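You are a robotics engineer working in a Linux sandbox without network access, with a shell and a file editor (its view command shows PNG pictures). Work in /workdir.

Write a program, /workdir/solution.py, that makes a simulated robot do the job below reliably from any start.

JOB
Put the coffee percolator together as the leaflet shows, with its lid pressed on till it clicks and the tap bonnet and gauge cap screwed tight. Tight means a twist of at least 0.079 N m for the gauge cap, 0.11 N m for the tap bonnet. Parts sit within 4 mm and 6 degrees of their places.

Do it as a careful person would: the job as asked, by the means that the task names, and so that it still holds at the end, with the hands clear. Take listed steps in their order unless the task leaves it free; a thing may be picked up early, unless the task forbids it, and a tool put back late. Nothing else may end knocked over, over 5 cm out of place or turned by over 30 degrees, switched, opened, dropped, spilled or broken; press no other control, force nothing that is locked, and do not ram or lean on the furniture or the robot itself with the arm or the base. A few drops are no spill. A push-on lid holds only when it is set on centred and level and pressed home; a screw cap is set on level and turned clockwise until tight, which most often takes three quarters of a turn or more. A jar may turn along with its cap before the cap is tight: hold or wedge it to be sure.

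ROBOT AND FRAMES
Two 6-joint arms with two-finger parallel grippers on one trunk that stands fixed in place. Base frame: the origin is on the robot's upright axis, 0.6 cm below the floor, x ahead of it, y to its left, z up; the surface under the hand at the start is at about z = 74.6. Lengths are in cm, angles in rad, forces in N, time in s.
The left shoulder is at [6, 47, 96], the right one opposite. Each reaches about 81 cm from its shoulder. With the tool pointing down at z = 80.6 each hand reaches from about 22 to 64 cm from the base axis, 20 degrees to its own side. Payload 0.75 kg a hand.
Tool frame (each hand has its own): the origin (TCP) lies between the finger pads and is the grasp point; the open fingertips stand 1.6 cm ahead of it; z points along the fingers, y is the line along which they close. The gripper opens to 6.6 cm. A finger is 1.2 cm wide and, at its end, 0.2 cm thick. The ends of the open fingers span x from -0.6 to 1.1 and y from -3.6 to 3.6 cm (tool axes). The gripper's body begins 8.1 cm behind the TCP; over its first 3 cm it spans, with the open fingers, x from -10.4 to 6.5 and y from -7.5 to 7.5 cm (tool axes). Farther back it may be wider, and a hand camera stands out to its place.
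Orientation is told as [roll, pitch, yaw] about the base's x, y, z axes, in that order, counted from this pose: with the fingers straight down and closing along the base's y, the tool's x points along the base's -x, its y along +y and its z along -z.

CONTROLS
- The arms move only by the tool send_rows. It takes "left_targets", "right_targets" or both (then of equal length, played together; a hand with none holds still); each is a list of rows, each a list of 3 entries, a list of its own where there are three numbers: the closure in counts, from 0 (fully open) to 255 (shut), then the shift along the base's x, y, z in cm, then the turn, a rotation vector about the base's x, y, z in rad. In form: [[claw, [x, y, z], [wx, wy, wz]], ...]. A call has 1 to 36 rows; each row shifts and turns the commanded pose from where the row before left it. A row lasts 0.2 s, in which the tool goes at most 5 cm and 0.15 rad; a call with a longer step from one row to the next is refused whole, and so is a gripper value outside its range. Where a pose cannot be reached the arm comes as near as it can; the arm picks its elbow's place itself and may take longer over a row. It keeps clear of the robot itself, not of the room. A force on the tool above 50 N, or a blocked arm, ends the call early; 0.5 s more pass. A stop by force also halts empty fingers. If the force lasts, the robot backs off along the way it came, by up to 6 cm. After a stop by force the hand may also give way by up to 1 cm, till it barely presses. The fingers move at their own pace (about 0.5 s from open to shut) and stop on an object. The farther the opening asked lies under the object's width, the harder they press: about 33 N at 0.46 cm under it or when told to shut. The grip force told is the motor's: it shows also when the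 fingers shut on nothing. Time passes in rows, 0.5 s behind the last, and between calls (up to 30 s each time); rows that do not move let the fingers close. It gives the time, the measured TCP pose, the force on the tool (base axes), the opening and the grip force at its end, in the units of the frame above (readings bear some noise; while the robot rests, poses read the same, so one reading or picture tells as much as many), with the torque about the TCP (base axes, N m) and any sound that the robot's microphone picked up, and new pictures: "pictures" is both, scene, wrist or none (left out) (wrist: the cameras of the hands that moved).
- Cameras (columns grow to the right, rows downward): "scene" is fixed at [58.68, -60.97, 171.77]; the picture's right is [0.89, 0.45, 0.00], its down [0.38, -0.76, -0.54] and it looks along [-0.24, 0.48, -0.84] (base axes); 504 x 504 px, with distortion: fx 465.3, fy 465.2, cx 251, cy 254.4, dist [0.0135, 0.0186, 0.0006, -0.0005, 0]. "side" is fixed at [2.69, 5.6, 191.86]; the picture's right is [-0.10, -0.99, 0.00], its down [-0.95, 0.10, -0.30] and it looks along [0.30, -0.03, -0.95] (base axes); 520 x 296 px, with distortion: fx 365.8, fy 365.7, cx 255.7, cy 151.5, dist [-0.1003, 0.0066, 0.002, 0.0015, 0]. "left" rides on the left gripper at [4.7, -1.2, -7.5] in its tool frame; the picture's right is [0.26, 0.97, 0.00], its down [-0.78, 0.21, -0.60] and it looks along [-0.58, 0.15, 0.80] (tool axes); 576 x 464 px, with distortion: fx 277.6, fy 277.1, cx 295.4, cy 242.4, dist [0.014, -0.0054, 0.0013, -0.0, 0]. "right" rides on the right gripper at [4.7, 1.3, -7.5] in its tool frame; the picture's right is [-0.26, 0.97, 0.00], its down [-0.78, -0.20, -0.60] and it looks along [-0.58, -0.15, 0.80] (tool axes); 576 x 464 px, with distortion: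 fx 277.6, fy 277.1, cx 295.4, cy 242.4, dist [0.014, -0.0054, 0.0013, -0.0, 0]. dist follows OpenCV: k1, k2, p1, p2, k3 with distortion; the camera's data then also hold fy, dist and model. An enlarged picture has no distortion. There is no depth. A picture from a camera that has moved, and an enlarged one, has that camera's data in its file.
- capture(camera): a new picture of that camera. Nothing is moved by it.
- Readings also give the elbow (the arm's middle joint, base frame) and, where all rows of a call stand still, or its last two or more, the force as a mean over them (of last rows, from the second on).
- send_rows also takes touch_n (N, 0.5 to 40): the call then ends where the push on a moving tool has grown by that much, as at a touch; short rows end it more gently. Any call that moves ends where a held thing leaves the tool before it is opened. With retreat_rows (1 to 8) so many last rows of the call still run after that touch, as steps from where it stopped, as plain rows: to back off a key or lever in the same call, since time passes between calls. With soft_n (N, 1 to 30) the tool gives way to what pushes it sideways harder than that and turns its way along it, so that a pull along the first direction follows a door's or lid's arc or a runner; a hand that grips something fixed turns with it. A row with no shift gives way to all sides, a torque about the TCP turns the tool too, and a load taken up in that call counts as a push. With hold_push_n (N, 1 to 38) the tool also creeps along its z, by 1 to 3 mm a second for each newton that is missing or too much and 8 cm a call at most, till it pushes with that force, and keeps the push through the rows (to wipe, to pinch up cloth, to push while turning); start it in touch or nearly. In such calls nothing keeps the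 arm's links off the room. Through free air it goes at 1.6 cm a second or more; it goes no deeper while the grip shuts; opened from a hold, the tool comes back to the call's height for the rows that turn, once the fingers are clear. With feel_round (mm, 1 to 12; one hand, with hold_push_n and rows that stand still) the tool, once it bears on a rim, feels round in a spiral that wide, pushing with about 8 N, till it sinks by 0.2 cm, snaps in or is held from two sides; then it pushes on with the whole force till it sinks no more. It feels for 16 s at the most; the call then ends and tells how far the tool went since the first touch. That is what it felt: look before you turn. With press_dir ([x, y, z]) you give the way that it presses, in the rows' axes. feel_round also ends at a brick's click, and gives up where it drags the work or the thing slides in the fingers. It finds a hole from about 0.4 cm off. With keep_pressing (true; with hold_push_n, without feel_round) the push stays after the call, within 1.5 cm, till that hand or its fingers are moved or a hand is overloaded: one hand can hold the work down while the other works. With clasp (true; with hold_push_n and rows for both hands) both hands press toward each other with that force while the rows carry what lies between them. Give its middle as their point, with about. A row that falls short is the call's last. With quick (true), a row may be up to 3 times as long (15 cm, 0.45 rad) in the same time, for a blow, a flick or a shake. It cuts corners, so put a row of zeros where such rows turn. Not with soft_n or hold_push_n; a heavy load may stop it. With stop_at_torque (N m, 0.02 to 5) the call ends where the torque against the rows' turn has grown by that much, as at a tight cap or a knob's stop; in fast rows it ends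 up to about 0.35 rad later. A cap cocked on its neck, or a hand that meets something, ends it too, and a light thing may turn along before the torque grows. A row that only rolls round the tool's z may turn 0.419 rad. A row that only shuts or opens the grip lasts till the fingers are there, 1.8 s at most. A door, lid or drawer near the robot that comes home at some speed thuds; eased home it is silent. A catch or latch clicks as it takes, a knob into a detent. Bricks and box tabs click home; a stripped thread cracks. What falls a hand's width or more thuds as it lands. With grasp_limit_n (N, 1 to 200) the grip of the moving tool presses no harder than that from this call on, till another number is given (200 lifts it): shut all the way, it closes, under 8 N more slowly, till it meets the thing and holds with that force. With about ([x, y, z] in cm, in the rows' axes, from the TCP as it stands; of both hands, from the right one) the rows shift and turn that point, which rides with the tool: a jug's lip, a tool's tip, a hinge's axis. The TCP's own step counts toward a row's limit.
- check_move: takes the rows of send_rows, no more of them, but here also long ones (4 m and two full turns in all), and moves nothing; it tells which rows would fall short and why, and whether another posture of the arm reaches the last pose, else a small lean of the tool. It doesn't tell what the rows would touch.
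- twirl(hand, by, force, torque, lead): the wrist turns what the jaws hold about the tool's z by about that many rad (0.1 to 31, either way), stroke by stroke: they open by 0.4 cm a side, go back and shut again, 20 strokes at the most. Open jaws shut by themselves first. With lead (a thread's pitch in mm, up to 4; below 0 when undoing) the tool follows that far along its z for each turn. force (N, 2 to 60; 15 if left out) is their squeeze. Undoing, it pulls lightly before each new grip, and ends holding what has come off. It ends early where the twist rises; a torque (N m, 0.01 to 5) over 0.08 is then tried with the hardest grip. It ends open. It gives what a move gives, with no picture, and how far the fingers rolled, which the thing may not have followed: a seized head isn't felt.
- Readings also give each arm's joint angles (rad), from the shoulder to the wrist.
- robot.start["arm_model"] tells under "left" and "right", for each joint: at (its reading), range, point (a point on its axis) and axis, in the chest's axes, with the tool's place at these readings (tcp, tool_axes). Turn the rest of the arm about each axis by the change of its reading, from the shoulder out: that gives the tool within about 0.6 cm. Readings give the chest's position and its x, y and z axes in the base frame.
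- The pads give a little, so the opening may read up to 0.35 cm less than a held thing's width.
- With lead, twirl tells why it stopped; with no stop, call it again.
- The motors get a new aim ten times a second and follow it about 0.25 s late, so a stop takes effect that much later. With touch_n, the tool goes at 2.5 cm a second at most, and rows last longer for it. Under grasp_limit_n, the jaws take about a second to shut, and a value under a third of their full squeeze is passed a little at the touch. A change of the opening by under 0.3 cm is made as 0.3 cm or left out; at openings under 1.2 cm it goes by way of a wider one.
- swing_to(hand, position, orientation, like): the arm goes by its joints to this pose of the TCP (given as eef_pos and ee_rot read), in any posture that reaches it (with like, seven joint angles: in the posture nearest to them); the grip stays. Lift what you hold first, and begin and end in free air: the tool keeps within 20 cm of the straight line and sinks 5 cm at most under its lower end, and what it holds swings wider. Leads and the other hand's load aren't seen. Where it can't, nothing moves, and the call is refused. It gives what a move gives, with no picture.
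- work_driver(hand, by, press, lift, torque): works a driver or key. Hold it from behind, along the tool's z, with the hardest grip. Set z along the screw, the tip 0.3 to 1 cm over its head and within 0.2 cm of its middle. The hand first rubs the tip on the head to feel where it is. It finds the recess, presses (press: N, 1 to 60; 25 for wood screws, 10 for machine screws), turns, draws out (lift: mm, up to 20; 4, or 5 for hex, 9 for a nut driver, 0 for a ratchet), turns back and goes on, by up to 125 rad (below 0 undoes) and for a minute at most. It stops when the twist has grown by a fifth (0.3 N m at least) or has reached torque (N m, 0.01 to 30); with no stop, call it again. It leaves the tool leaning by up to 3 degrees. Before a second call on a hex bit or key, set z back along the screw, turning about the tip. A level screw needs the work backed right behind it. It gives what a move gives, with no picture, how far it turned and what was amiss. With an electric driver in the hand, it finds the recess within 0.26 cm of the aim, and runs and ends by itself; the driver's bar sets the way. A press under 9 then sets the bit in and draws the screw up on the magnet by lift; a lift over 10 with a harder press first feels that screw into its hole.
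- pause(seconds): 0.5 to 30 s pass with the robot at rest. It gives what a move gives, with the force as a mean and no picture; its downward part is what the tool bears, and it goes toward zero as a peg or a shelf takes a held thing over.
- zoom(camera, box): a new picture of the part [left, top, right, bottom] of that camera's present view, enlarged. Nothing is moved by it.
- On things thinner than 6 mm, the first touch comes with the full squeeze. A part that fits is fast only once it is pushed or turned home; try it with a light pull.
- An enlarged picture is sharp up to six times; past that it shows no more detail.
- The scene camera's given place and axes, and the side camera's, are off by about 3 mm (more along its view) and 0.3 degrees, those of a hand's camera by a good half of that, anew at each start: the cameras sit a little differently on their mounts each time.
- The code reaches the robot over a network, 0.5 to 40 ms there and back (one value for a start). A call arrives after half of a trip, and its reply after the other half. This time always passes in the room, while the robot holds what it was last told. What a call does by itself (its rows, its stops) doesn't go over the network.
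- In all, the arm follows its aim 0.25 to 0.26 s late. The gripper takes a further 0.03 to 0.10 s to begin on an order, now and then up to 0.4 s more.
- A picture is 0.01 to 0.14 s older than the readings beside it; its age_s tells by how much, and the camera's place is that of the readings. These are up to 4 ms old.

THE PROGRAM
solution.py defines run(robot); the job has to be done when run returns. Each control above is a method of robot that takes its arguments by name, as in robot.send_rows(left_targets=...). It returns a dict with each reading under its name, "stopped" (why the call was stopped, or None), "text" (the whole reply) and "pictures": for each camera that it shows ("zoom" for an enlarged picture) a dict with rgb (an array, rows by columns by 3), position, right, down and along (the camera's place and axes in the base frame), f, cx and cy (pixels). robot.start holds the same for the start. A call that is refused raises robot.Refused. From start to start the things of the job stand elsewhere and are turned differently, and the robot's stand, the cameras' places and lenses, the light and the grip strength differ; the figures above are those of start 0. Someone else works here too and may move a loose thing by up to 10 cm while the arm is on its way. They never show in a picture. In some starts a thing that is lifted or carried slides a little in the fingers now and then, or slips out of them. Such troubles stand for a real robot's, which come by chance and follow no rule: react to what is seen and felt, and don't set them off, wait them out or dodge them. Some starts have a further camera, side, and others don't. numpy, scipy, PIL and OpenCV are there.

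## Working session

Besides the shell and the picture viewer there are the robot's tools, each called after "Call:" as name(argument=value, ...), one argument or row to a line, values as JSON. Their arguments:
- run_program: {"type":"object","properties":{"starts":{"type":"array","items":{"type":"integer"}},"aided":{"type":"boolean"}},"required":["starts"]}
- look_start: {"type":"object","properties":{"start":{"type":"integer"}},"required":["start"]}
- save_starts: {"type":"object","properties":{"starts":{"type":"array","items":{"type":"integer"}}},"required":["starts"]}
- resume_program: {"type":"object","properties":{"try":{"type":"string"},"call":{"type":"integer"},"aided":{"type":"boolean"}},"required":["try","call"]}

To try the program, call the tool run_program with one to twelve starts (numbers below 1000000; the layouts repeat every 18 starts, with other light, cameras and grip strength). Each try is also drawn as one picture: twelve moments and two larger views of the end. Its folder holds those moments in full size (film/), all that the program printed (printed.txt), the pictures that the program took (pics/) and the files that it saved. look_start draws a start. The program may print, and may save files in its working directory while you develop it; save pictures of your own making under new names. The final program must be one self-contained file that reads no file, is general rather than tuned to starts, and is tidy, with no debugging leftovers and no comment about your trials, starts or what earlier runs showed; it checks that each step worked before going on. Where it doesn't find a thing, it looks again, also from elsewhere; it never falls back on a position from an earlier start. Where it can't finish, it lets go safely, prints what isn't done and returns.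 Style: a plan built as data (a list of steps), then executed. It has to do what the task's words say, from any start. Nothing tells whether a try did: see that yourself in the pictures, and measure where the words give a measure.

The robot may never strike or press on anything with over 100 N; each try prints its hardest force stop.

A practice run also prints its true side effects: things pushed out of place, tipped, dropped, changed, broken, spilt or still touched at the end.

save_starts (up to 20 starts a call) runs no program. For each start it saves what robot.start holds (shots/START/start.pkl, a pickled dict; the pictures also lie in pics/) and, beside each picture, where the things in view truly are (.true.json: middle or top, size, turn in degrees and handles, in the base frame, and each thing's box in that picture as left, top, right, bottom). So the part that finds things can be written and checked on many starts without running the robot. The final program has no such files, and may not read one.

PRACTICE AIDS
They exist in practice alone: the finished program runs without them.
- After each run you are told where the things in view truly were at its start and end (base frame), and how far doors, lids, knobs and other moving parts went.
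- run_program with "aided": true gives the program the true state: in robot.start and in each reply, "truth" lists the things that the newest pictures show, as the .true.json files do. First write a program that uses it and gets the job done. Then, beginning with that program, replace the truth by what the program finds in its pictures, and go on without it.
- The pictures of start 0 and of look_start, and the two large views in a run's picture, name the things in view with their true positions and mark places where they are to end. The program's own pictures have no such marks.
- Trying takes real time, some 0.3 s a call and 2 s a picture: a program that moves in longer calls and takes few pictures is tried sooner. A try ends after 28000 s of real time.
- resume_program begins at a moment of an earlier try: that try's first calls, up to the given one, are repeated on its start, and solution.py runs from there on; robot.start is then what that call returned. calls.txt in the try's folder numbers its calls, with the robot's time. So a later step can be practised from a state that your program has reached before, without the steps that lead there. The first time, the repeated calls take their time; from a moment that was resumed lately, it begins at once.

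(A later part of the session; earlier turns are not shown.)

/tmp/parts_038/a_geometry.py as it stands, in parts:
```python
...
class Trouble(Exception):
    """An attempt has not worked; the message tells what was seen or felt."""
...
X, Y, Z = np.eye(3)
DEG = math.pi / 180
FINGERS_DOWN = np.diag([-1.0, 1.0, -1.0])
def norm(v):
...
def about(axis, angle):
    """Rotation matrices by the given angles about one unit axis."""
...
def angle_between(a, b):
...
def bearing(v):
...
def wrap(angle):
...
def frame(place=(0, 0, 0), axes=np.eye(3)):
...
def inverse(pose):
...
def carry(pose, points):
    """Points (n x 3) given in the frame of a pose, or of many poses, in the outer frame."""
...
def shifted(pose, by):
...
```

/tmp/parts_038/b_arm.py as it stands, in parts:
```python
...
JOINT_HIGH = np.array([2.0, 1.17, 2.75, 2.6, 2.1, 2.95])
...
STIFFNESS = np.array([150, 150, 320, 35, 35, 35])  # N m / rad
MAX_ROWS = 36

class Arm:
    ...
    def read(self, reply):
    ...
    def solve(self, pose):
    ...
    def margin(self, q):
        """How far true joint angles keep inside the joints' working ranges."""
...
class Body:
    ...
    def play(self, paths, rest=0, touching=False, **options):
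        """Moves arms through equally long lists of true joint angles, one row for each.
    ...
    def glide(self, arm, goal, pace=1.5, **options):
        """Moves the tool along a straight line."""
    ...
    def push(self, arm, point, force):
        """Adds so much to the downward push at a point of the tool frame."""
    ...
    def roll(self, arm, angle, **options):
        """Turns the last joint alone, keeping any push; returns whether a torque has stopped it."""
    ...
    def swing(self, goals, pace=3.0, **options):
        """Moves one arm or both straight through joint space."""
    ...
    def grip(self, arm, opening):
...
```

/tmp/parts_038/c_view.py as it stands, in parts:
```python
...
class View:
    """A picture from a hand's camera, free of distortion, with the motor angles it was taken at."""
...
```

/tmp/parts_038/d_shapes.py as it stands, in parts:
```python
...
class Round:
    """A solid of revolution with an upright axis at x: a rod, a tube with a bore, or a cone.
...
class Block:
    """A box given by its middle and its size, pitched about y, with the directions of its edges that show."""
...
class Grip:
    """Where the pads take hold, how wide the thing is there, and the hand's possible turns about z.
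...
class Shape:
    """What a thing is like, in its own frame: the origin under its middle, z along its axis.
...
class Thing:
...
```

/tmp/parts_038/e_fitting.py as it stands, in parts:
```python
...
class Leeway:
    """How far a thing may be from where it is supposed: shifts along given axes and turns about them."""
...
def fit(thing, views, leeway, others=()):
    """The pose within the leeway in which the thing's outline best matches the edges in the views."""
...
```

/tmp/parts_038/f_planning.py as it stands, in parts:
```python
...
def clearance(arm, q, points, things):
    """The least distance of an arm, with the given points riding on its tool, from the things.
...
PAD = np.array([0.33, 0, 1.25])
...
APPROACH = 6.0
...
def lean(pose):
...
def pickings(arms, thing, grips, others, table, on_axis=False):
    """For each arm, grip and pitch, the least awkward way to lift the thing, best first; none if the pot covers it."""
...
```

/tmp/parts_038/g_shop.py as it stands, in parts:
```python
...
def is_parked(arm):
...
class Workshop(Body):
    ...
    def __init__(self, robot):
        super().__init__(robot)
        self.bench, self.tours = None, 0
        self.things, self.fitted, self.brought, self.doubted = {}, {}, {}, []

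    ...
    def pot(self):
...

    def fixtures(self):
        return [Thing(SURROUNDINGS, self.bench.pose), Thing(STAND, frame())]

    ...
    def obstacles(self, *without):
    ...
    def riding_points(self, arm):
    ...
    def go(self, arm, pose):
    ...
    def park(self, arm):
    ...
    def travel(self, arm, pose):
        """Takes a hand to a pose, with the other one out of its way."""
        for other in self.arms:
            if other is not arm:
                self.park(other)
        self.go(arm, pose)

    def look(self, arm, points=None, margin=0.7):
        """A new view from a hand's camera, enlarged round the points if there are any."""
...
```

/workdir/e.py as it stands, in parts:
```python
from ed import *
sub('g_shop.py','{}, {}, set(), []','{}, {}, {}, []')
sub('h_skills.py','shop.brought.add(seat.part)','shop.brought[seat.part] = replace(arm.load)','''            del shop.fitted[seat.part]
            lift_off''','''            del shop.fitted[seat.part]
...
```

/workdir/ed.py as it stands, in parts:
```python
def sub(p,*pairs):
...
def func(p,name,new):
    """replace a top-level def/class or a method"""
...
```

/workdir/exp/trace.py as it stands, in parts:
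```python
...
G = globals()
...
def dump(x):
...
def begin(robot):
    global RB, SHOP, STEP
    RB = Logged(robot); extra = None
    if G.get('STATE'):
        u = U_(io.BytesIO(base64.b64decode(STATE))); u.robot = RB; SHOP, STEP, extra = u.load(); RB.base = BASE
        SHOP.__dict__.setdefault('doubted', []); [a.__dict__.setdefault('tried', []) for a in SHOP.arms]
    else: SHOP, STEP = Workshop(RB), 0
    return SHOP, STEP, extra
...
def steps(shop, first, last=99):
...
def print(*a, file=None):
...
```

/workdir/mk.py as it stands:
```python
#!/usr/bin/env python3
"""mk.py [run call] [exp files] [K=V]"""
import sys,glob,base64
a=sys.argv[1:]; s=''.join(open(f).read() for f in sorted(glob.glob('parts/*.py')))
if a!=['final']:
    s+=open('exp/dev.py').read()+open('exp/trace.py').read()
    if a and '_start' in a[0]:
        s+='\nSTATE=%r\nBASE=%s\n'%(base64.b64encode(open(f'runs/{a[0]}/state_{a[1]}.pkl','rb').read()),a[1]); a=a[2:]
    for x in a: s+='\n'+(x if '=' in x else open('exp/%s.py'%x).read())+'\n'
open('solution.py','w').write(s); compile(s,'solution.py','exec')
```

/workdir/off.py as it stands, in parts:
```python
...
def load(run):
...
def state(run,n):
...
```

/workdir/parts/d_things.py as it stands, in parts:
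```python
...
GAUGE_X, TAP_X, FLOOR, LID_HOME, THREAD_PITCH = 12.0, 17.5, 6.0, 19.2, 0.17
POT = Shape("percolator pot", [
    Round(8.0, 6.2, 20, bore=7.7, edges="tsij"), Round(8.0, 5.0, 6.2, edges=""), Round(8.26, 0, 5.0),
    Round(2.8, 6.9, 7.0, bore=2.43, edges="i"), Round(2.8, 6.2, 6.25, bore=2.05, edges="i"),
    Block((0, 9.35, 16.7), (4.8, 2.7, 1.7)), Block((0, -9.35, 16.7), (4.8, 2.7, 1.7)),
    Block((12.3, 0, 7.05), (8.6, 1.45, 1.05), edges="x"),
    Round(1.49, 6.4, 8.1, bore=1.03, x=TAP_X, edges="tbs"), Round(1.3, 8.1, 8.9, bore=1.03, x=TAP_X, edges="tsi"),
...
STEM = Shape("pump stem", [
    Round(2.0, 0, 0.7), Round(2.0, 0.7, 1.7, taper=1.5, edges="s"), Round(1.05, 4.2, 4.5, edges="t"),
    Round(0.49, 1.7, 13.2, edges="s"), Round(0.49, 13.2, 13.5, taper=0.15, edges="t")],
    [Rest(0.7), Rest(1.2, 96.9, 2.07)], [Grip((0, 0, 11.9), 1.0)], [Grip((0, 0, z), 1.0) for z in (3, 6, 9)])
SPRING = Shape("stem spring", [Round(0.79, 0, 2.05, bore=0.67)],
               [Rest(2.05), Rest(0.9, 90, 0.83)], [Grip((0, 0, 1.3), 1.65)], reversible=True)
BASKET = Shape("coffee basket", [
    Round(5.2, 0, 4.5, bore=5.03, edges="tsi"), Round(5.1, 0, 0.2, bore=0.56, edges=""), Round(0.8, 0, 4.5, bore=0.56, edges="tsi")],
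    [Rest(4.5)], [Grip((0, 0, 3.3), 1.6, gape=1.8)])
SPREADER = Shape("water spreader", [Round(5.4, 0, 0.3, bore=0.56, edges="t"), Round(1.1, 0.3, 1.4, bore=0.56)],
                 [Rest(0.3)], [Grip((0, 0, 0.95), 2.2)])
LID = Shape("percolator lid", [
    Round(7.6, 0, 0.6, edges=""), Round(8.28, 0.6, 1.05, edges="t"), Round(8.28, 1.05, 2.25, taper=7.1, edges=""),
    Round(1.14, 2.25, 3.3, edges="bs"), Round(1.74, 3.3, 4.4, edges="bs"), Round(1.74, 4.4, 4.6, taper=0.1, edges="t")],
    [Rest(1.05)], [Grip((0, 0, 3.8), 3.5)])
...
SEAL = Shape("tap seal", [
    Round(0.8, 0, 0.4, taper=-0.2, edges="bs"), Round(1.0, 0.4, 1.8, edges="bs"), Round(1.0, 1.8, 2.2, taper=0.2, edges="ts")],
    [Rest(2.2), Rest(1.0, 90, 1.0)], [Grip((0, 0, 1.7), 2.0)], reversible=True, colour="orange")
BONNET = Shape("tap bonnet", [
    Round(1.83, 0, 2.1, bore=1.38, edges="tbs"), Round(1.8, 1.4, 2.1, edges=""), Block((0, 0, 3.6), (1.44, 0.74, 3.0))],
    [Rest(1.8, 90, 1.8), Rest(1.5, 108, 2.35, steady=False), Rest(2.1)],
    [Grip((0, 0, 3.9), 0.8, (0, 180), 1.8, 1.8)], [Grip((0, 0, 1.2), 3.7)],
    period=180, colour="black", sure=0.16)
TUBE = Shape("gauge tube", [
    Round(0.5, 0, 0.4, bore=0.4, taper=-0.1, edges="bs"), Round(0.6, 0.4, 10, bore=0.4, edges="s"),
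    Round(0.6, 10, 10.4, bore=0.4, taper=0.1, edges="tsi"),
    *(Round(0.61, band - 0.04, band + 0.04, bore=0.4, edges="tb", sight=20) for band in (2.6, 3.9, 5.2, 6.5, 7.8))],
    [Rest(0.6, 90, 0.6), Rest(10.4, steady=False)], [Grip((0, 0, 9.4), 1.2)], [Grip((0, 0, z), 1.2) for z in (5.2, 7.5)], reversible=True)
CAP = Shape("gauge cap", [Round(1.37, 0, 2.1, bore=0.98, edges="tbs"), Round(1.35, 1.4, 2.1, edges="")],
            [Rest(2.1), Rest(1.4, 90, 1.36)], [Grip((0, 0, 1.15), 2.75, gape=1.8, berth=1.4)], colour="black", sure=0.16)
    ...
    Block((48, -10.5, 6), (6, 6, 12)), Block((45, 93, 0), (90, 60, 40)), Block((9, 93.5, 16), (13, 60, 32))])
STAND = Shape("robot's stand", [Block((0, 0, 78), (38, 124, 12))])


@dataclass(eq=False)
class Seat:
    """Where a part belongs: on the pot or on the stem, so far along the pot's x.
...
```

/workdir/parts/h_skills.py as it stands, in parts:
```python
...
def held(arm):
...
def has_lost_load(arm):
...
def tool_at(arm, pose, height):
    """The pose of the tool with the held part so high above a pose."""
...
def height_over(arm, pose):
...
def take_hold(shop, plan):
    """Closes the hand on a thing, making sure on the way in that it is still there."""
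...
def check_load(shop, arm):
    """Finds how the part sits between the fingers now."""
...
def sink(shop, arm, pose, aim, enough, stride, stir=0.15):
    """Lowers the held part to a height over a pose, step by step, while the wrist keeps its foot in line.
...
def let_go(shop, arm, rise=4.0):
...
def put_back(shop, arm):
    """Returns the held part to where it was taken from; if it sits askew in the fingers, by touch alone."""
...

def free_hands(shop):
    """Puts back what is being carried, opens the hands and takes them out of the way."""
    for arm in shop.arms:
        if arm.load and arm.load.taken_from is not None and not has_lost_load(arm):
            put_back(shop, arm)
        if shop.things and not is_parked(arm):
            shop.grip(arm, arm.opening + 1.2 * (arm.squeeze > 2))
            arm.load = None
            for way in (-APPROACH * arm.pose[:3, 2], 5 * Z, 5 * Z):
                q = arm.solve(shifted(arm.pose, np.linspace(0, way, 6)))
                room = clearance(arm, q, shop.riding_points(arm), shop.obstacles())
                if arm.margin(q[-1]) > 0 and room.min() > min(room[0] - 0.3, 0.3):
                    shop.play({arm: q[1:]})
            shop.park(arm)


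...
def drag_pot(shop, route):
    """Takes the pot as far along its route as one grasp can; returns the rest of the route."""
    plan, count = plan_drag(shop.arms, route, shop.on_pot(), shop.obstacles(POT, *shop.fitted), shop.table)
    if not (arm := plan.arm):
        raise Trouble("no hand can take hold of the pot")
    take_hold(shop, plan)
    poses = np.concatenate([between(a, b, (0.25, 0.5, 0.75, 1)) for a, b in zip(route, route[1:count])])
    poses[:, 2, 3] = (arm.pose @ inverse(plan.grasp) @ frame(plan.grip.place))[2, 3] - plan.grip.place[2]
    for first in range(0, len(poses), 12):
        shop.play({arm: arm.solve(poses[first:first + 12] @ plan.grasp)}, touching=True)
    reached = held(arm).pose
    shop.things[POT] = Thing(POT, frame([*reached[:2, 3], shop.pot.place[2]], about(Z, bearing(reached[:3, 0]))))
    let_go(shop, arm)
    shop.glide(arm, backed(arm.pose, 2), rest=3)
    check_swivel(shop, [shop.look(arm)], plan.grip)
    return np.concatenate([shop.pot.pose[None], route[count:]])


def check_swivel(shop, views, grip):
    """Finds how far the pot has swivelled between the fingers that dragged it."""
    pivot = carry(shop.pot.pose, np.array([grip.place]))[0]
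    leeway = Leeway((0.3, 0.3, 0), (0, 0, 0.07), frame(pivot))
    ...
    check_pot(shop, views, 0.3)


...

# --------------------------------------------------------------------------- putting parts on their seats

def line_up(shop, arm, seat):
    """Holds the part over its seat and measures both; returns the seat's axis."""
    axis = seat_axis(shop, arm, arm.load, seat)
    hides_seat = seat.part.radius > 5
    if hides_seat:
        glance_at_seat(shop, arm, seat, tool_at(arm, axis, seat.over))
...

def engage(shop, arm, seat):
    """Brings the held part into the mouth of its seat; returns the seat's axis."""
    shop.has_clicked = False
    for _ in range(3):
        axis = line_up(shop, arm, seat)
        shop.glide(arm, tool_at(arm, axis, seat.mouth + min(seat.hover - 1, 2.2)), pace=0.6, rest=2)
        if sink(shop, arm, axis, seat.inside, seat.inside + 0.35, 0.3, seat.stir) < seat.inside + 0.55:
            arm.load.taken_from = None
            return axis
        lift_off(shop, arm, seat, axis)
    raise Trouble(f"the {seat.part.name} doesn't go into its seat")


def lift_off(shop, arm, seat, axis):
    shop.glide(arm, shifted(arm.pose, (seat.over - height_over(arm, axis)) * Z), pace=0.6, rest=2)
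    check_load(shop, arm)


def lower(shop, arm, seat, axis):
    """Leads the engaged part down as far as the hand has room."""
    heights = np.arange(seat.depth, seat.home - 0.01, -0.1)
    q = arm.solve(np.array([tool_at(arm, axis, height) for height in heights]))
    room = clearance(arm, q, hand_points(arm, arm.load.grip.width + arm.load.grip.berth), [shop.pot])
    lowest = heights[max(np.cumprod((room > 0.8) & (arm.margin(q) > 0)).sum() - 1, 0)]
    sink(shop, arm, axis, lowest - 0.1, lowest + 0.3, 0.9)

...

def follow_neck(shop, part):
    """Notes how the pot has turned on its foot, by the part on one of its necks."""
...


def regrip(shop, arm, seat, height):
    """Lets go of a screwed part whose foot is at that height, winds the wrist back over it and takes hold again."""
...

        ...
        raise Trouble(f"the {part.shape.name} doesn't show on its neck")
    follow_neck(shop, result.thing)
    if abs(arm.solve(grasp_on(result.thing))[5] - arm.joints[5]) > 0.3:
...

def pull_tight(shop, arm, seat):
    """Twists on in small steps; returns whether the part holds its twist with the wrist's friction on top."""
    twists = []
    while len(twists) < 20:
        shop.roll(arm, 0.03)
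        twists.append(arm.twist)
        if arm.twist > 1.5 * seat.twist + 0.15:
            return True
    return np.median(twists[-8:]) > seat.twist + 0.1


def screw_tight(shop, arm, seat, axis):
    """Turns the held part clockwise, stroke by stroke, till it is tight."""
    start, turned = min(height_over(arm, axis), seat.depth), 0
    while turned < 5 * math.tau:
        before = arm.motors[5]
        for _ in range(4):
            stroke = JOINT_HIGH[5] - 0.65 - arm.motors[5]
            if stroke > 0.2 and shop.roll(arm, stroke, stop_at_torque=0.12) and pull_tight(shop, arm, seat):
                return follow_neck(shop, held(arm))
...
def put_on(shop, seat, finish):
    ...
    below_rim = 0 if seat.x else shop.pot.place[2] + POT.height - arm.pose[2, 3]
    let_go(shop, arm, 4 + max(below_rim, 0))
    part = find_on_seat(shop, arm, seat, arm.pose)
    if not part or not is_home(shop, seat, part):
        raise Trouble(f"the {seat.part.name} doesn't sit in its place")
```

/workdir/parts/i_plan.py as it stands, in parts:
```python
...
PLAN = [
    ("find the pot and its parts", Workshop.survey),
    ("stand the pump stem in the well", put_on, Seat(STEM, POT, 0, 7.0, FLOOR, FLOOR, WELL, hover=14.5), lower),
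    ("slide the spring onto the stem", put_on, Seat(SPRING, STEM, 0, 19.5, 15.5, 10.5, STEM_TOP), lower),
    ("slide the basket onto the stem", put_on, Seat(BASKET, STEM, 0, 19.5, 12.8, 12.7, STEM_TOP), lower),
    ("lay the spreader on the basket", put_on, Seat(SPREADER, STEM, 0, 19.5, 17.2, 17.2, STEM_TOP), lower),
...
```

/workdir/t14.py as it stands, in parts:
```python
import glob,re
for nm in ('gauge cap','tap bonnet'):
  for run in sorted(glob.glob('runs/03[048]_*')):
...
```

```bash
cd /workdir && cat > t15.py <<'E'
from off import *
import re
def log(run):
    f=open(f'{run}/log.pkl','rb')
    while True:
        try: yield pickle.load(f)
        except EOFError: return
D=[]
for run in sorted(glob.glob('runs/03[48]_*')):
    txt=open(run+'/out.txt').read()
    ev={}
    for m in re.finditer(r'#(\d+) fit check_load (.*?) share .* d \[(.*?)\].*\n(?:.*fit check_load.*\n)? *#\d+ load at \[(.*?)\] axis \[(.*?)\]',txt):
        ev[int(m[1])]=(m[2],np.array(m[4].split(),float),np.array(m[5].split(),float))
    st=sorted(int(re.search(r'state_(\d+)',f)[1]) for f in glob.glob(run+'/state_*'))
    shop=state(run[5:],st[-1])[0]
    for a in shop.arms: a.load=None
    for n,(name,k,r) in enumerate(log(run)):
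        if 'left_eef_pos' in r:
            for a in shop.arms: a.read(r)
        if n in ev and name=='zoom':
            a=[a for a in shop.arms if a.side==k['camera']][0]
            pose=None
            if n+2 in st or n in st:
                s=state(run[5:],n+2 if n+2 in st else n)
                if isinstance(s[2],tuple): pose=s[2][0].load.pose
            v=View(a,r['pictures']['zoom']); v.arm=None
            D.append([run[5:],n,*ev[n],pose,v.__dict__])
pickle.dump(D,open('/tmp/loads.pkl','wb')); print(len(D))
E
python3 t15.py; cat > t16.py <<'E'
from off import *
D=pickle.load(open('/tmp/loads.pkl','rb'))
def V(d):
    v=View.__new__(View); v.__dict__.update(d); v.levels={}; return v
first={}
rows=[]
for run,n,nm,at,ax,pose,d in D:
    if nm!='gauge cap' or ax[2]>-0.98: continue
    at=first.setdefault(run,at); v=V(d); row=[]
    for R in (1.37,1.34,1.32,1.30):
        sh=replace(CAP,solids=[Round(R,0,2.1,bore=.98,edges='tbs'),Round(R-.02,1.4,2.1,edges='')])
        p=frame(at,FINGERS_DOWN)@frame(-1.15*Z); pads=v.tool@frame(at)
        r=fit(Thing(sh,v.tool@p),[v],Leeway((0.3,0.03,0.45),(0.01,0.12,0),pads))
        q=carry(inverse(v.tool)@r.thing.pose,1.15*Z[None])[0]; row+=[q[2]-at[2],r.share]
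    rows.append(row)
rows=np.array(rows); print(len(rows),'mean',rows.mean(0),'sd',rows.std(0)); print(np.sort(rows[:,0])); print(np.sort(rows[:,4]))
E
python3 t16.py
```

```text
425
49 mean [ 0.15  0.36  0.04  0.37 -0.03  0.37 -0.08  0.36] sd [0.1  0.04 0.1  0.05 0.11 0.05 0.14 0.05]
[-0.01  0.01  0.01  0.01  0.02  0.02  0.03  0.04  0.05  0.05  0.05  0.06  0.07  0.08  0.08  0.08  0.09  0.09  0.1   0.1   0.11  0.11  0.12  0.14  0.15  0.17  0.18  0.19  0.19  0.2   0.2   0.2   0.2
  0.2   0.21  0.22  0.22  0.23  0.24  0.24  0.25  0.26  0.26  0.26  0.28  0.32  0.32  0.33  0.35]
[-0.22 -0.21 -0.2  -0.18 -0.17 -0.16 -0.16 -0.16 -0.16 -0.16 -0.15 -0.14 -0.13 -0.12 -0.11 -0.11 -0.1  -0.06 -0.05 -0.05 -0.04 -0.04 -0.04 -0.03 -0.03 -0.02 -0.    0.    0.01  0.03  0.03  0.03  0.03
  0.04  0.04  0.05  0.06  0.06  0.06  0.07  0.09  0.1   0.1   0.11  0.14  0.15  0.17  0.18  0.19]
```

```bash
cd /workdir && cat > t16.py <<'E'
from off import *
D=pickle.load(open('/tmp/loads.pkl','rb'))
def V(d):
    v=View.__new__(View); v.__dict__.update(d); v.levels={}; return v
for sh in (STEM,SPRING,BASKET,SPREADER,LID,SEAL,BONNET,TUBE):
    rows=[]
    for run,n,nm,at,ax,pose,d in D:
        if nm!=sh.name or pose is None: continue
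        v=V(d); g=carry(inverse(pose),at[None])
        r=fit(Thing(sh,v.tool@pose),[v],Leeway((0.3,0.03,0.45),(0.01,0.12,0),v.tool@frame(at)))
        p=inverse(v.tool)@r.thing.pose
        rows.append([*(inverse(pose)@p)[:3,3][2:],norm((inverse(pose)@p)[:2,3]),angle_between(p[:3,2],pose[:3,2])/DEG,r.share])
    rows=np.array(rows); print(sh.name,len(rows),'dz,dxy,tilt,share: mean',rows.mean(0),'max',np.abs(rows).max(0),'min share',rows[:,3].min().round(2))
last={}
for run,n,nm,at,ax,pose,d in D:
    k=(run,nm)
    if k in last and n-last[k][0]<25 and (norm(at-last[k][1])>0.15 or norm(ax-last[k][2])>0.06): print(run,n,nm,at-last[k][1],round(norm(ax-last[k][2])/DEG))
    last[k]=(n,at,ax)
E
python3 t16.py
```

```text
pump stem 20 dz,dxy,tilt,share: mean [0.04 0.01 0.07 0.75] max [0.2  0.04 0.32 0.85] min share 0.59
stem spring 20 dz,dxy,tilt,share: mean [-0.01  0.06  0.47  0.61] max [0.39 0.26 1.45 0.66] min share 0.53
coffee basket 21 dz,dxy,tilt,share: mean [-0.    0.    0.01  0.72] max [0.   0.   0.02 0.78] min share 0.63
water spreader 20 dz,dxy,tilt,share: mean [-0.    0.    0.02  0.73] max [0.01 0.   0.06 0.85] min share 0.59
percolator lid 21 dz,dxy,tilt,share: mean [0.   0.   0.03 0.53] max [0.   0.01 0.15 0.63] min share 0.39
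tap seal 20 dz,dxy,tilt,share: mean [-0.02  0.01  0.19  0.69] max [0.08 0.06 1.35 0.84] min share 0.47
tap bonnet 19 dz,dxy,tilt,share: mean [-0.09  0.03  1.32  0.31] max [0.98 0.26 9.71 0.37] min share 0.23
gauge tube 19 dz,dxy,tilt,share: mean [-0.08  0.02  0.37  0.54] max [0.28 0.09 2.33 0.59] min share 0.48
034_start12 590 tap bonnet [-0.11 -0.04  0.08] 46
034_start13 382 percolator lid [0.04 0.   0.69] 0
034_start13 853 gauge cap [-0.09 -0.02  0.23] 1
034_start15 644 gauge cap [-0.15 -0.03  0.28] 1
034_start16 51 pump stem [ 0.25 -0.01  0.37] 1
034_start17 269 percolator lid [ 0.03 -0.01  0.02] 6
034_start19 306 water spreader [-0.04  0.    0.22] 1
034_start19 488 tap bonnet [-0.09  0.    0.09] 57
034_start20 216 water spreader [-0.1   0.    0.34] 1
038_start18 568 gauge cap [-0.21 -0.02  0.34] 1
038_start21 632 gauge cap [-0.12  0.02  0.3 ] 3
038_start23 366 tap bonnet [-0.24 -0.05  0.34] 1
038_start28 469 tap bonnet [ 0.03 -0.02 -0.12] 99
038_start28 471 tap bonnet [-0.18 -0.05  0.39] 3
038_start29 417 tap bonnet [-0.13 -0.01  0.24] 99
038_start29 454 tap bonnet [0.01 0.   0.29] 1
038_start34 287 percolator lid [-0.22  0.01  0.75] 1
038_start34 425 tap bonnet [ 0.07 -0.01  0.09] 44
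038_start35 379 tap bonnet [0.02 0.01 0.18] 111
038_start38 251 percolator lid [-0.04  0.01  0.51] 1
038_start38 302 tap seal [0.15 0.01 0.05] 0
```

```bash
cd /workdir && cat > t16.py <<'E'
from off import *
D=pickle.load(open('/tmp/loads.pkl','rb'))
def V(d):
    v=View.__new__(View); v.__dict__.update(d); v.levels={}; return v
rows=[]
for i,(run,n,nm,at,ax,pose,d) in enumerate(D):
    if nm!=BONNET.name or pose is None or D[i-1][5] is not None: continue
    at0=D[i-1][3]; p0=shifted(pose,at0-at)
    for dd in (D[i-1][6],d):
        v=V(dd); row=[]
        for R in (1.83,1.80,1.77,1.74):
            sh=replace(BONNET,solids=[Round(R,0,2.1,bore=1.38,edges='tbs'),Round(R-.03,1.4,2.1,edges=''),BONNET.solids[2]])
            r=fit(Thing(sh,v.tool@p0),[v],Leeway((0.3,0.03,0.45),(0.01,0.12,0),v.tool@frame(at0)))
            q=carry(inverse(v.tool)@r.thing.pose,3.9*Z[None])[0]; row+=[q[2]-at0[2],r.share]
        rows.append(row)
rows=np.array(rows); print(len(rows),'median',np.median(rows,0),'sd',rows.std(0)); print(np.sort(rows[:,0])); print(np.sort(rows[:,4]))
E
python3 t16.py; python3 mont.py 3 1 runs/038_start23/fit_366_bonnet.jpg runs/038_start28/fit_471_bonnet.jpg runs/038_start29/fit_454_bonnet.jpg
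```

```text
38 median [-0.01  0.31 -0.13  0.31 -0.21  0.28 -0.17  0.27] sd [0.2  0.04 0.19 0.03 0.34 0.04 0.43 0.04]
[-0.32 -0.23 -0.23 -0.2  -0.17 -0.15 -0.1  -0.08 -0.08 -0.07 -0.06 -0.06 -0.06 -0.05 -0.05 -0.04 -0.04 -0.03 -0.01 -0.01  0.    0.01  0.01  0.01  0.01  0.01  0.02  0.03  0.05  0.05  0.12  0.2   0.22
  0.23  0.25  0.43  0.62  0.65]
[-0.54 -0.46 -0.46 -0.43 -0.41 -0.41 -0.39 -0.35 -0.35 -0.31 -0.3  -0.3  -0.29 -0.28 -0.27 -0.25 -0.24 -0.22 -0.22 -0.21 -0.18 -0.16 -0.13 -0.12 -0.08 -0.06 -0.04  0.03  0.06  0.07  0.08  0.15  0.21
  0.24  0.38  0.42  0.92  1.05]
```

View /workdir/v/a.png

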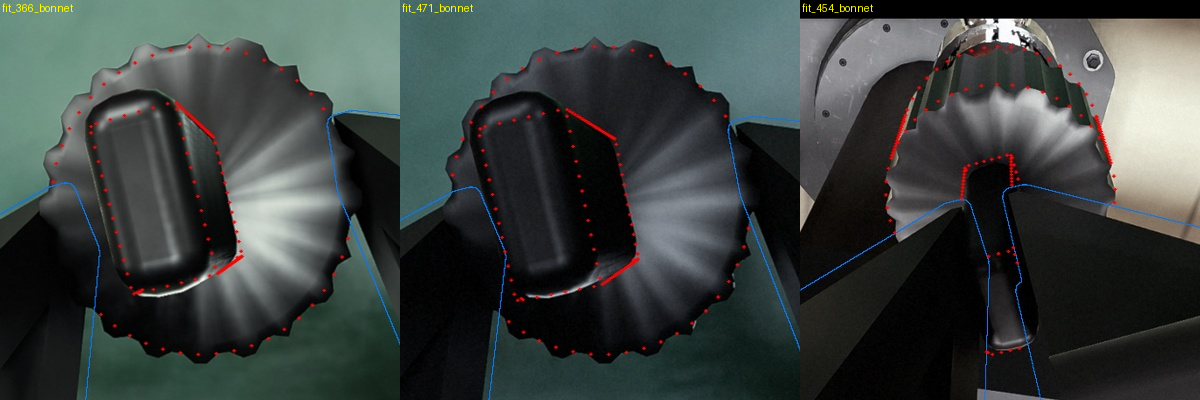

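```bash
cd /workdir && python3 - <<'E'
from ed import *
sub('d_things.py','Round(1.37, 0, 2.1, bore=0.98, edges="tbs"), Round(1.35, 1.4, 2.1, edges="")','Round(1.32, 0, 2.1, bore=0.98, edges="tbs"), Round(1.3, 1.4, 2.1, edges="")',
'''STAND = Shape("robot's stand", [Block((0, 0, 78), (38, 124, 12))])
''','''STAND = Shape("robot's stand", [Block((0, 0, 78), (38, 124, 12))])

# The room that an arm takes up as its hand turns over a neck; the origin is the TCP, with x toward the shoulder.
BUSY_ARM = Shape("arm", [Round(4.5, 0, 7), Round(8, 7, 16), Round(11.5, 9, 14.5), Block((22, 0, 36), (56, 12, 40))])
''')
sub('b_arm.py','MAX_ROWS = 36','WRIST_FRICTION = 0.06  # N m\nMAX_ROWS = 36')
sub('g_shop.py','''        self.bench, self.tours = None, 0''','''        self.bench, self.tours, self.pot_slips = None, 0, False''',
'''        """Takes a hand to a pose, with the other one out of its way."""
        for other in self.arms:
            if other is not arm:
                self.park(other)
        self.go(arm, pose)''','''        """Takes a hand to a pose, with the other one out of its way unless that is at work."""
        if not self.other(arm).load:
            self.park(self.other(arm))
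        self.go(arm, pose)''',
'''    def fixtures(self):''','''    def other(self, arm):
        return self.arms[arm is self.arms[0]]

    def fixtures(self):''')
func('h_skills.py','free_hands','''
def withdraw(shop, arm):
    """Opens a hand and takes it out of the way."""
    shop.grip(arm, arm.opening + 1.2 * (arm.squeeze > 2))
    arm.load = None
    for way in (-APPROACH * arm.pose[:3, 2], 5 * Z, 5 * Z):
        q = arm.solve(shifted(arm.pose, np.linspace(0, way, 6)))
        room = clearance(arm, q, shop.riding_points(arm), shop.obstacles())
        if arm.margin(q[-1]) > 0 and room.min() > min(room[0] - 0.3, 0.3):
            shop.play({arm: q[1:]})
    shop.park(arm)


def free_hands(shop):
    """Puts back what is being carried and withdraws both hands."""
    for arm in shop.arms:
        if arm.load and arm.load.taken_from is not None and not has_lost_load(arm):
            put_back(shop, arm)
        if shop.things and not is_parked(arm):
            withdraw(shop, arm)
''')
sub('h_skills.py','check_swivel(shop, [shop.look(arm)], plan.grip)','check_swivel(shop, [shop.look(arm)], plan.grip.place)',
'''def check_swivel(shop, views, grip):
    """Finds how far the pot has swivelled between the fingers that dragged it."""
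    pivot = carry(shop.pot.pose, np.array([grip.place]))[0]''','''def check_swivel(shop, views, place):
    """Finds how far the pot has swivelled about the place at which it was held."""
    pivot = carry(shop.pot.pose, np.array([place]))[0]''')
func('h_skills.py','engage','''
def engage(shop, arm, seat):
    """Brings the held part into the mouth of its seat; returns the seat's axis."""
    shop.has_clicked = False
    for _ in range(4):
        axis = line_up(shop, arm, seat)
        shop.glide(arm, tool_at(arm, axis, seat.mouth + min(seat.hover - 1, 2.2)), pace=0.6, rest=2)
        is_in = sink(shop, arm, axis, seat.inside, seat.inside + 0.35, 0.3, seat.stir) < seat.inside + 0.55
        if is_in and (not seat.twist or takes_thread(shop, arm, seat, axis)):
            arm.load.taken_from = None
            return axis
        lift_off(shop, arm, seat, axis)
    raise Trouble(f"the {seat.part.name} doesn't go into its seat")


def takes_thread(shop, arm, seat, axis):
    """Gives the part on a neck its first turn; turns it back if it still rides on the rim."""
    before = arm.motors[5]
    shop.push(arm, PAD * Z, 1)
    shop.roll(arm, min(STROKE_END - before, 2.6), stop_at_torque=RISING_TWIST)
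    if height_over(arm, axis) < seat.mouth - 0.15:
        return True
    shop.roll(arm, before - arm.motors[5])
    return False
''')
sub('h_skills.py','''putting parts on their seats

''','''putting parts on their seats

STROKE_END = JOINT_HIGH[5] - 0.65
RISING_TWIST = 0.12  # N m


''')
func('h_skills.py','follow_neck','''
def follow_neck(shop, seat, part):
    """Notes how the pot has been drawn along by the part on one of its necks."""
    neck = frame([*part.place[:2], shop.pot.place[2]], about(Z, bearing(part.place - shop.pot.place)))
    shop.things[POT] = Thing(POT, neck @ frame(-seat.x * X))


def face_pot(shop, arm, seat):
    """Rolls the hand over a neck till its camera faces the pot, and finds how far that has turned along."""
    q = arm.joints
    q[5] = np.clip(wrap(q[5] + bearing(arm.pose[:3, 0]) - bearing(shop.pot.pose[:3, 0])), -2.7, 2.7)
    shop.swing({arm: q}, rest=3)
    check_swivel(shop, [shop.look(arm)], seat.x * X)
''')
sub('h_skills.py','follow_neck(shop, result.thing)','follow_neck(shop, seat, result.thing)',
'''    let_go(shop, arm, 4 + max(below_rim, 0))
''','''    let_go(shop, arm, 4 + max(below_rim, 0))
    if seat.twist:
        face_pot(shop, arm, seat)
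''')
func('h_skills.py','pull_tight','''
def pull_tight(shop, arm, seat):
    """Twists on in small steps for as long as the part resists; returns whether it is tight.

    Where the twist stays level, the pot turns along.
    """
    twists = []
    for _ in range(24):
        shop.roll(arm, 0.03)
        twists = twists[-6:] + [arm.twist - WRIST_FRICTION]
        if twists[-1] > 1.5 * seat.twist + 0.09:
            return True
        if len(twists) == 7 and np.median(twists) < 0.03:
            return False
    if np.median(twists) < (1.15 if shop.pot_slips else 1.5) * seat.twist:
        shop.pot_slips = True
        raise Trouble(f"the pot turns along before the {seat.part.name} is surely tight")
    return True
''')
func('h_skills.py','screw_tight','''
def screw_down(shop, arm, seat, axis):
    """Turns the held part clockwise, stroke by stroke, till it is tight."""
    start, turned = min(height_over(arm, axis), seat.depth), 0
    while turned < 5 * math.tau:
        before = arm.motors[5]
        for _ in range(4):
            stroke = STROKE_END - arm.motors[5]
            if stroke > 0.2 and shop.roll(arm, stroke, stop_at_torque=RISING_TWIST) and pull_tight(shop, arm, seat):
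                return follow_neck(shop, seat, held(arm))
        turned += max(arm.motors[5] - before, 2)
        regrip(shop, arm, seat, max(start - THREAD_PITCH * turned / math.tau, seat.home))
        shop.push(arm, PAD * Z, 2)
    raise Trouble(f"the {seat.part.name} turns without getting tight")


def screw_tight(shop, arm, seat, axis):
    """Screws the held part down; if the pot has turned along too easily before, the other hand holds it meanwhile."""
    if not shop.pot_slips:
        return screw_down(shop, arm, seat, axis)
    place, helper = arm.pose[:3, 3], shop.other(arm)
    shop.things[BUSY_ARM] = Thing(BUSY_ARM, frame(place, about(Z, bearing(arm.shoulder - place))))
    try:
        for plan in pickings([helper], shop.pot, POT.grips, shop.obstacles(POT), shop.table)[:1]:
            take_hold(shop, plan)
        screw_down(shop, arm, seat, axis)
    finally:
        withdraw(shop, helper)
        del shop.things[BUSY_ARM]
''')
sub('exp/trace.py',"SHOP.__dict__.setdefault('doubted', []);","SHOP.__dict__.setdefault('doubted', []); SHOP.pot_slips = G.get('SLIPS', SHOP.__dict__.get('pot_slips', False));")
E
cat > t16.py <<'E'
from off import *
import re
for run in sorted(glob.glob('runs/03[48]_*')):
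    out=[];seen=set()
    for n in sorted(int(re.search(r'state_(\d+)',f)[1]) for f in glob.glob(run+'/state_*')):
        shop,step,ex=state(run[5:],n)
        if step in (7,9) and isinstance(ex,tuple) and step not in seen:
            seen.add(step); arm,axis=ex; seat=PLAN[step][2]
            for a in shop.arms: a.tried=[]
            place=tool_at(arm,axis,seat.depth)[:3,3]; h=shop.other(arm)
            shop.things[BUSY_ARM]=Thing(BUSY_ARM,frame(place,about(Z,bearing(arm.shoulder-place))))
            w=pickings([h],shop.pot,POT.grips,shop.obstacles(POT),shop.table)
            w2=pickings([h],shop.pot,[Grip((0,0,LID_HOME+3.8),3.5)],shop.obstacles(POT,LID),shop.table)
            out.append('#%d %s handle %s knob %s'%(n,h.side[0],*['%.1f lean %d'%(x[0].cost,lean(x[0].thing.pose@x[0].grasp)/DEG) if x else None for x in (w,w2)]))
    print(run[5:],' | '.join(out))
E
python3 t16.py
```

```text
034_start12 #631 l handle 1.9 lean 22 knob 1.9 lean 30 | #792 l handle 2.3 lean 29 knob 2.6 lean 59
034_start13 #705 l handle 2.4 lean 52 knob 1.8 lean 37 | #855 l handle 2.5 lean 59 knob 2.2 lean 45
034_start14 #487 l handle 1.9 lean 22 knob 1.9 lean 37 | #646 l handle 3.1 lean 37 knob 4.5 lean 67
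034_start15 #418 l handle 1.9 lean 22 knob 1.9 lean 30 | #646 l handle 2.5 lean 37 knob 2.7 lean 67
034_start16 #512 l handle 2.0 lean 22 knob 1.8 lean 37 | #1184 l handle 2.2 lean 37 knob 2.7 lean 67
034_start17 
034_start19 #527 l handle 1.9 lean 22 knob 1.9 lean 37 | #667 l handle 2.2 lean 37 knob 2.8 lean 67
034_start20 
034_start24 #518 l handle 2.4 lean 52 knob 1.8 lean 37 | #660 l handle 2.4 lean 52 knob 2.3 lean 45
034_start25 #492 l handle 2.0 lean 22 knob 1.9 lean 37 | #646 l handle 2.2 lean 37 knob 2.8 lean 59
038_start18 #426 l handle 2.0 lean 22 knob 1.9 lean 37 | #570 l handle 2.2 lean 30 knob 2.6 lean 67
038_start21 #442 l handle 1.9 lean 22 knob 1.9 lean 37 | #634 l handle 2.2 lean 37 knob 3.1 lean 67
038_start22 #564 r handle 1.9 lean 22 knob 1.9 lean 22 | #733 l handle None knob None
038_start23 #396 l handle 2.0 lean 15 knob 1.7 lean 30 | #578 l handle 2.2 lean 37 knob 2.5 lean 59
038_start28 #508 l handle 1.9 lean 29 knob 2.1 lean 52 | #659 l handle 2.5 lean 45 knob None
038_start29 #456 l handle 2.0 lean 22 knob 2.1 lean 37 | #604 l handle 2.2 lean 37 knob None
038_start31 #468 l handle 2.1 lean 14 knob 1.8 lean 37 | #619 l handle 2.2 lean 37 knob 2.3 lean 45
038_start34 #463 l handle 1.9 lean 22 knob 1.9 lean 37 | #720 l handle 2.2 lean 37 knob None
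038_start35 #415 r handle 3.4 lean 30 knob 3.6 lean 67 | #570 l handle 2.3 lean 30 knob 3.7 lean 67
038_start38 #396 l handle 2.0 lean 7 knob 1.7 lean 30 | #539 l handle 2.2 lean 37 knob 2.2 lean 45
```

```bash
cd /workdir && cat d; tail -25 dry.py | cut -c1-220
```

```text
#!/bin/bash
export OMP_NUM_THREADS=1 OPENBLAS_NUM_THREADS=1; (python3 dry.py 0 8 $@ > v/d0.txt 2>&1 & python3 dry.py 9 17 $@ > v/d1.txt 2>&1; wait); cat v/d0.txt v/d1.txt | tr -s ' ' | cut -c1-170
        for sh in SEAT:
            if sh is not TUBE and Wd.rng.random()<.3: scatter(shop,sh,W[sh].middle,sd,True)
        shop.bench=None
    G['print']=lambda m:out.append(m); G['Workshop']=lambda r:shop
    PLAN[0]=(PLAN[0][0],Dry.survey)
    run(None)
    print(n,seed,'FAIL' if out[-1].startswith('Not') else 'ok','cpu %.0f'%(time.time()-t0),'pot',true_of(POT).place[:2].round(),round(bearing(true_of(POT).pose[:3,0])/DEG),'tap in %.0f'%carry(inverse(B)@true_of(POT).pose
    for m in dict.fromkeys(out):
        if m.startswith('Trouble') and ('DROP' not in m or out[-1].startswith('Not')): print('    ',m[24:])
    for k,v in Wd.hits.items(): print('     HIT',*k,v)
    if out[-1].startswith('Not'):
        pickle.dump((Wd.bench.pose,{s.name:t.pose for s,t in Wd.things.items()},{s.name:p for s,p in Wd.on.items()}),open(f'v/fail_{n}_{seed}.pkl','wb'))
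    return shop
BY={s.name:s for s in ORDER_OF_SEARCH}
def failed(n,seed=0):
    B,T,O=pickle.load(open(f'v/fail_{n}_{seed}.pkl','rb')); s=Dry(Robot(n)); s.bench=Thing(BENCH,B); s.things={BY[k]:Thing(BY[k],p) for k,p in T.items()}; s.fitted={BY[k]:p for k,p in O.items()}; return s
def top(shop,k=4.5):
    im=np.full((int(62*k),int(130*k),3),255,np.uint8)
    for t in [shop.bench]+shop.obstacles():
        c=(255,0,0) if t.shape in (SEAL,SPRING,CAP,BONNET,TUBE,STEM) else (0,0,0) if t.shape in ORDER_OF_SEARCH else (150,150,220)
        for p in outline_points(t): cv2.circle(im,(int((65-p[1])*k),int((75-p[0])*k)),1,c,-1)
    return im
if __name__=='__main__':
    a=[eval(x) for x in sys.argv[1:]]
    for n in range(a[0],a[1]+1): dry(n,*a[2:])
```

```bash
cd /workdir && export OMP_NUM_THREADS=1 OPENBLAS_NUM_THREADS=1; (python3 dry.py 0 1 & python3 dry.py 16 17; wait) 2>&1 | cut -c1-200; cat > exp/half.py <<'E'
def main(shop, step, extra):
    shop.pot_slips = int(RB.start['left_eef_pos'][0] * 100) % 2 == 0; print('SLIPS', shop.pot_slips)
    steps(shop, step)
E
```

```text
0 0 ok cpu 36 pot [40.  0.] -116 tap in 6 drops 0 picks 10 bonnR12
16 0 ok cpu 49 pot [43. -0.] -124 tap in 9 drops 0 picks 11
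1 0 ok cpu 39 pot [40.  1.] -118 tap in 5 drops 0 picks 11
     HIT percolator lid left fetch/bring_near/slide_pot/drag_pot -0.22
17 0 ok cpu 62 pot [41.  0.] -173 tap in -3 drops 0 picks 11 sealL7
```

```bash
cd /workdir && ./mk.py half && rm -rf /tmp/parts_039 && cp -r parts /tmp/parts_039
```

```text
(no output)
```

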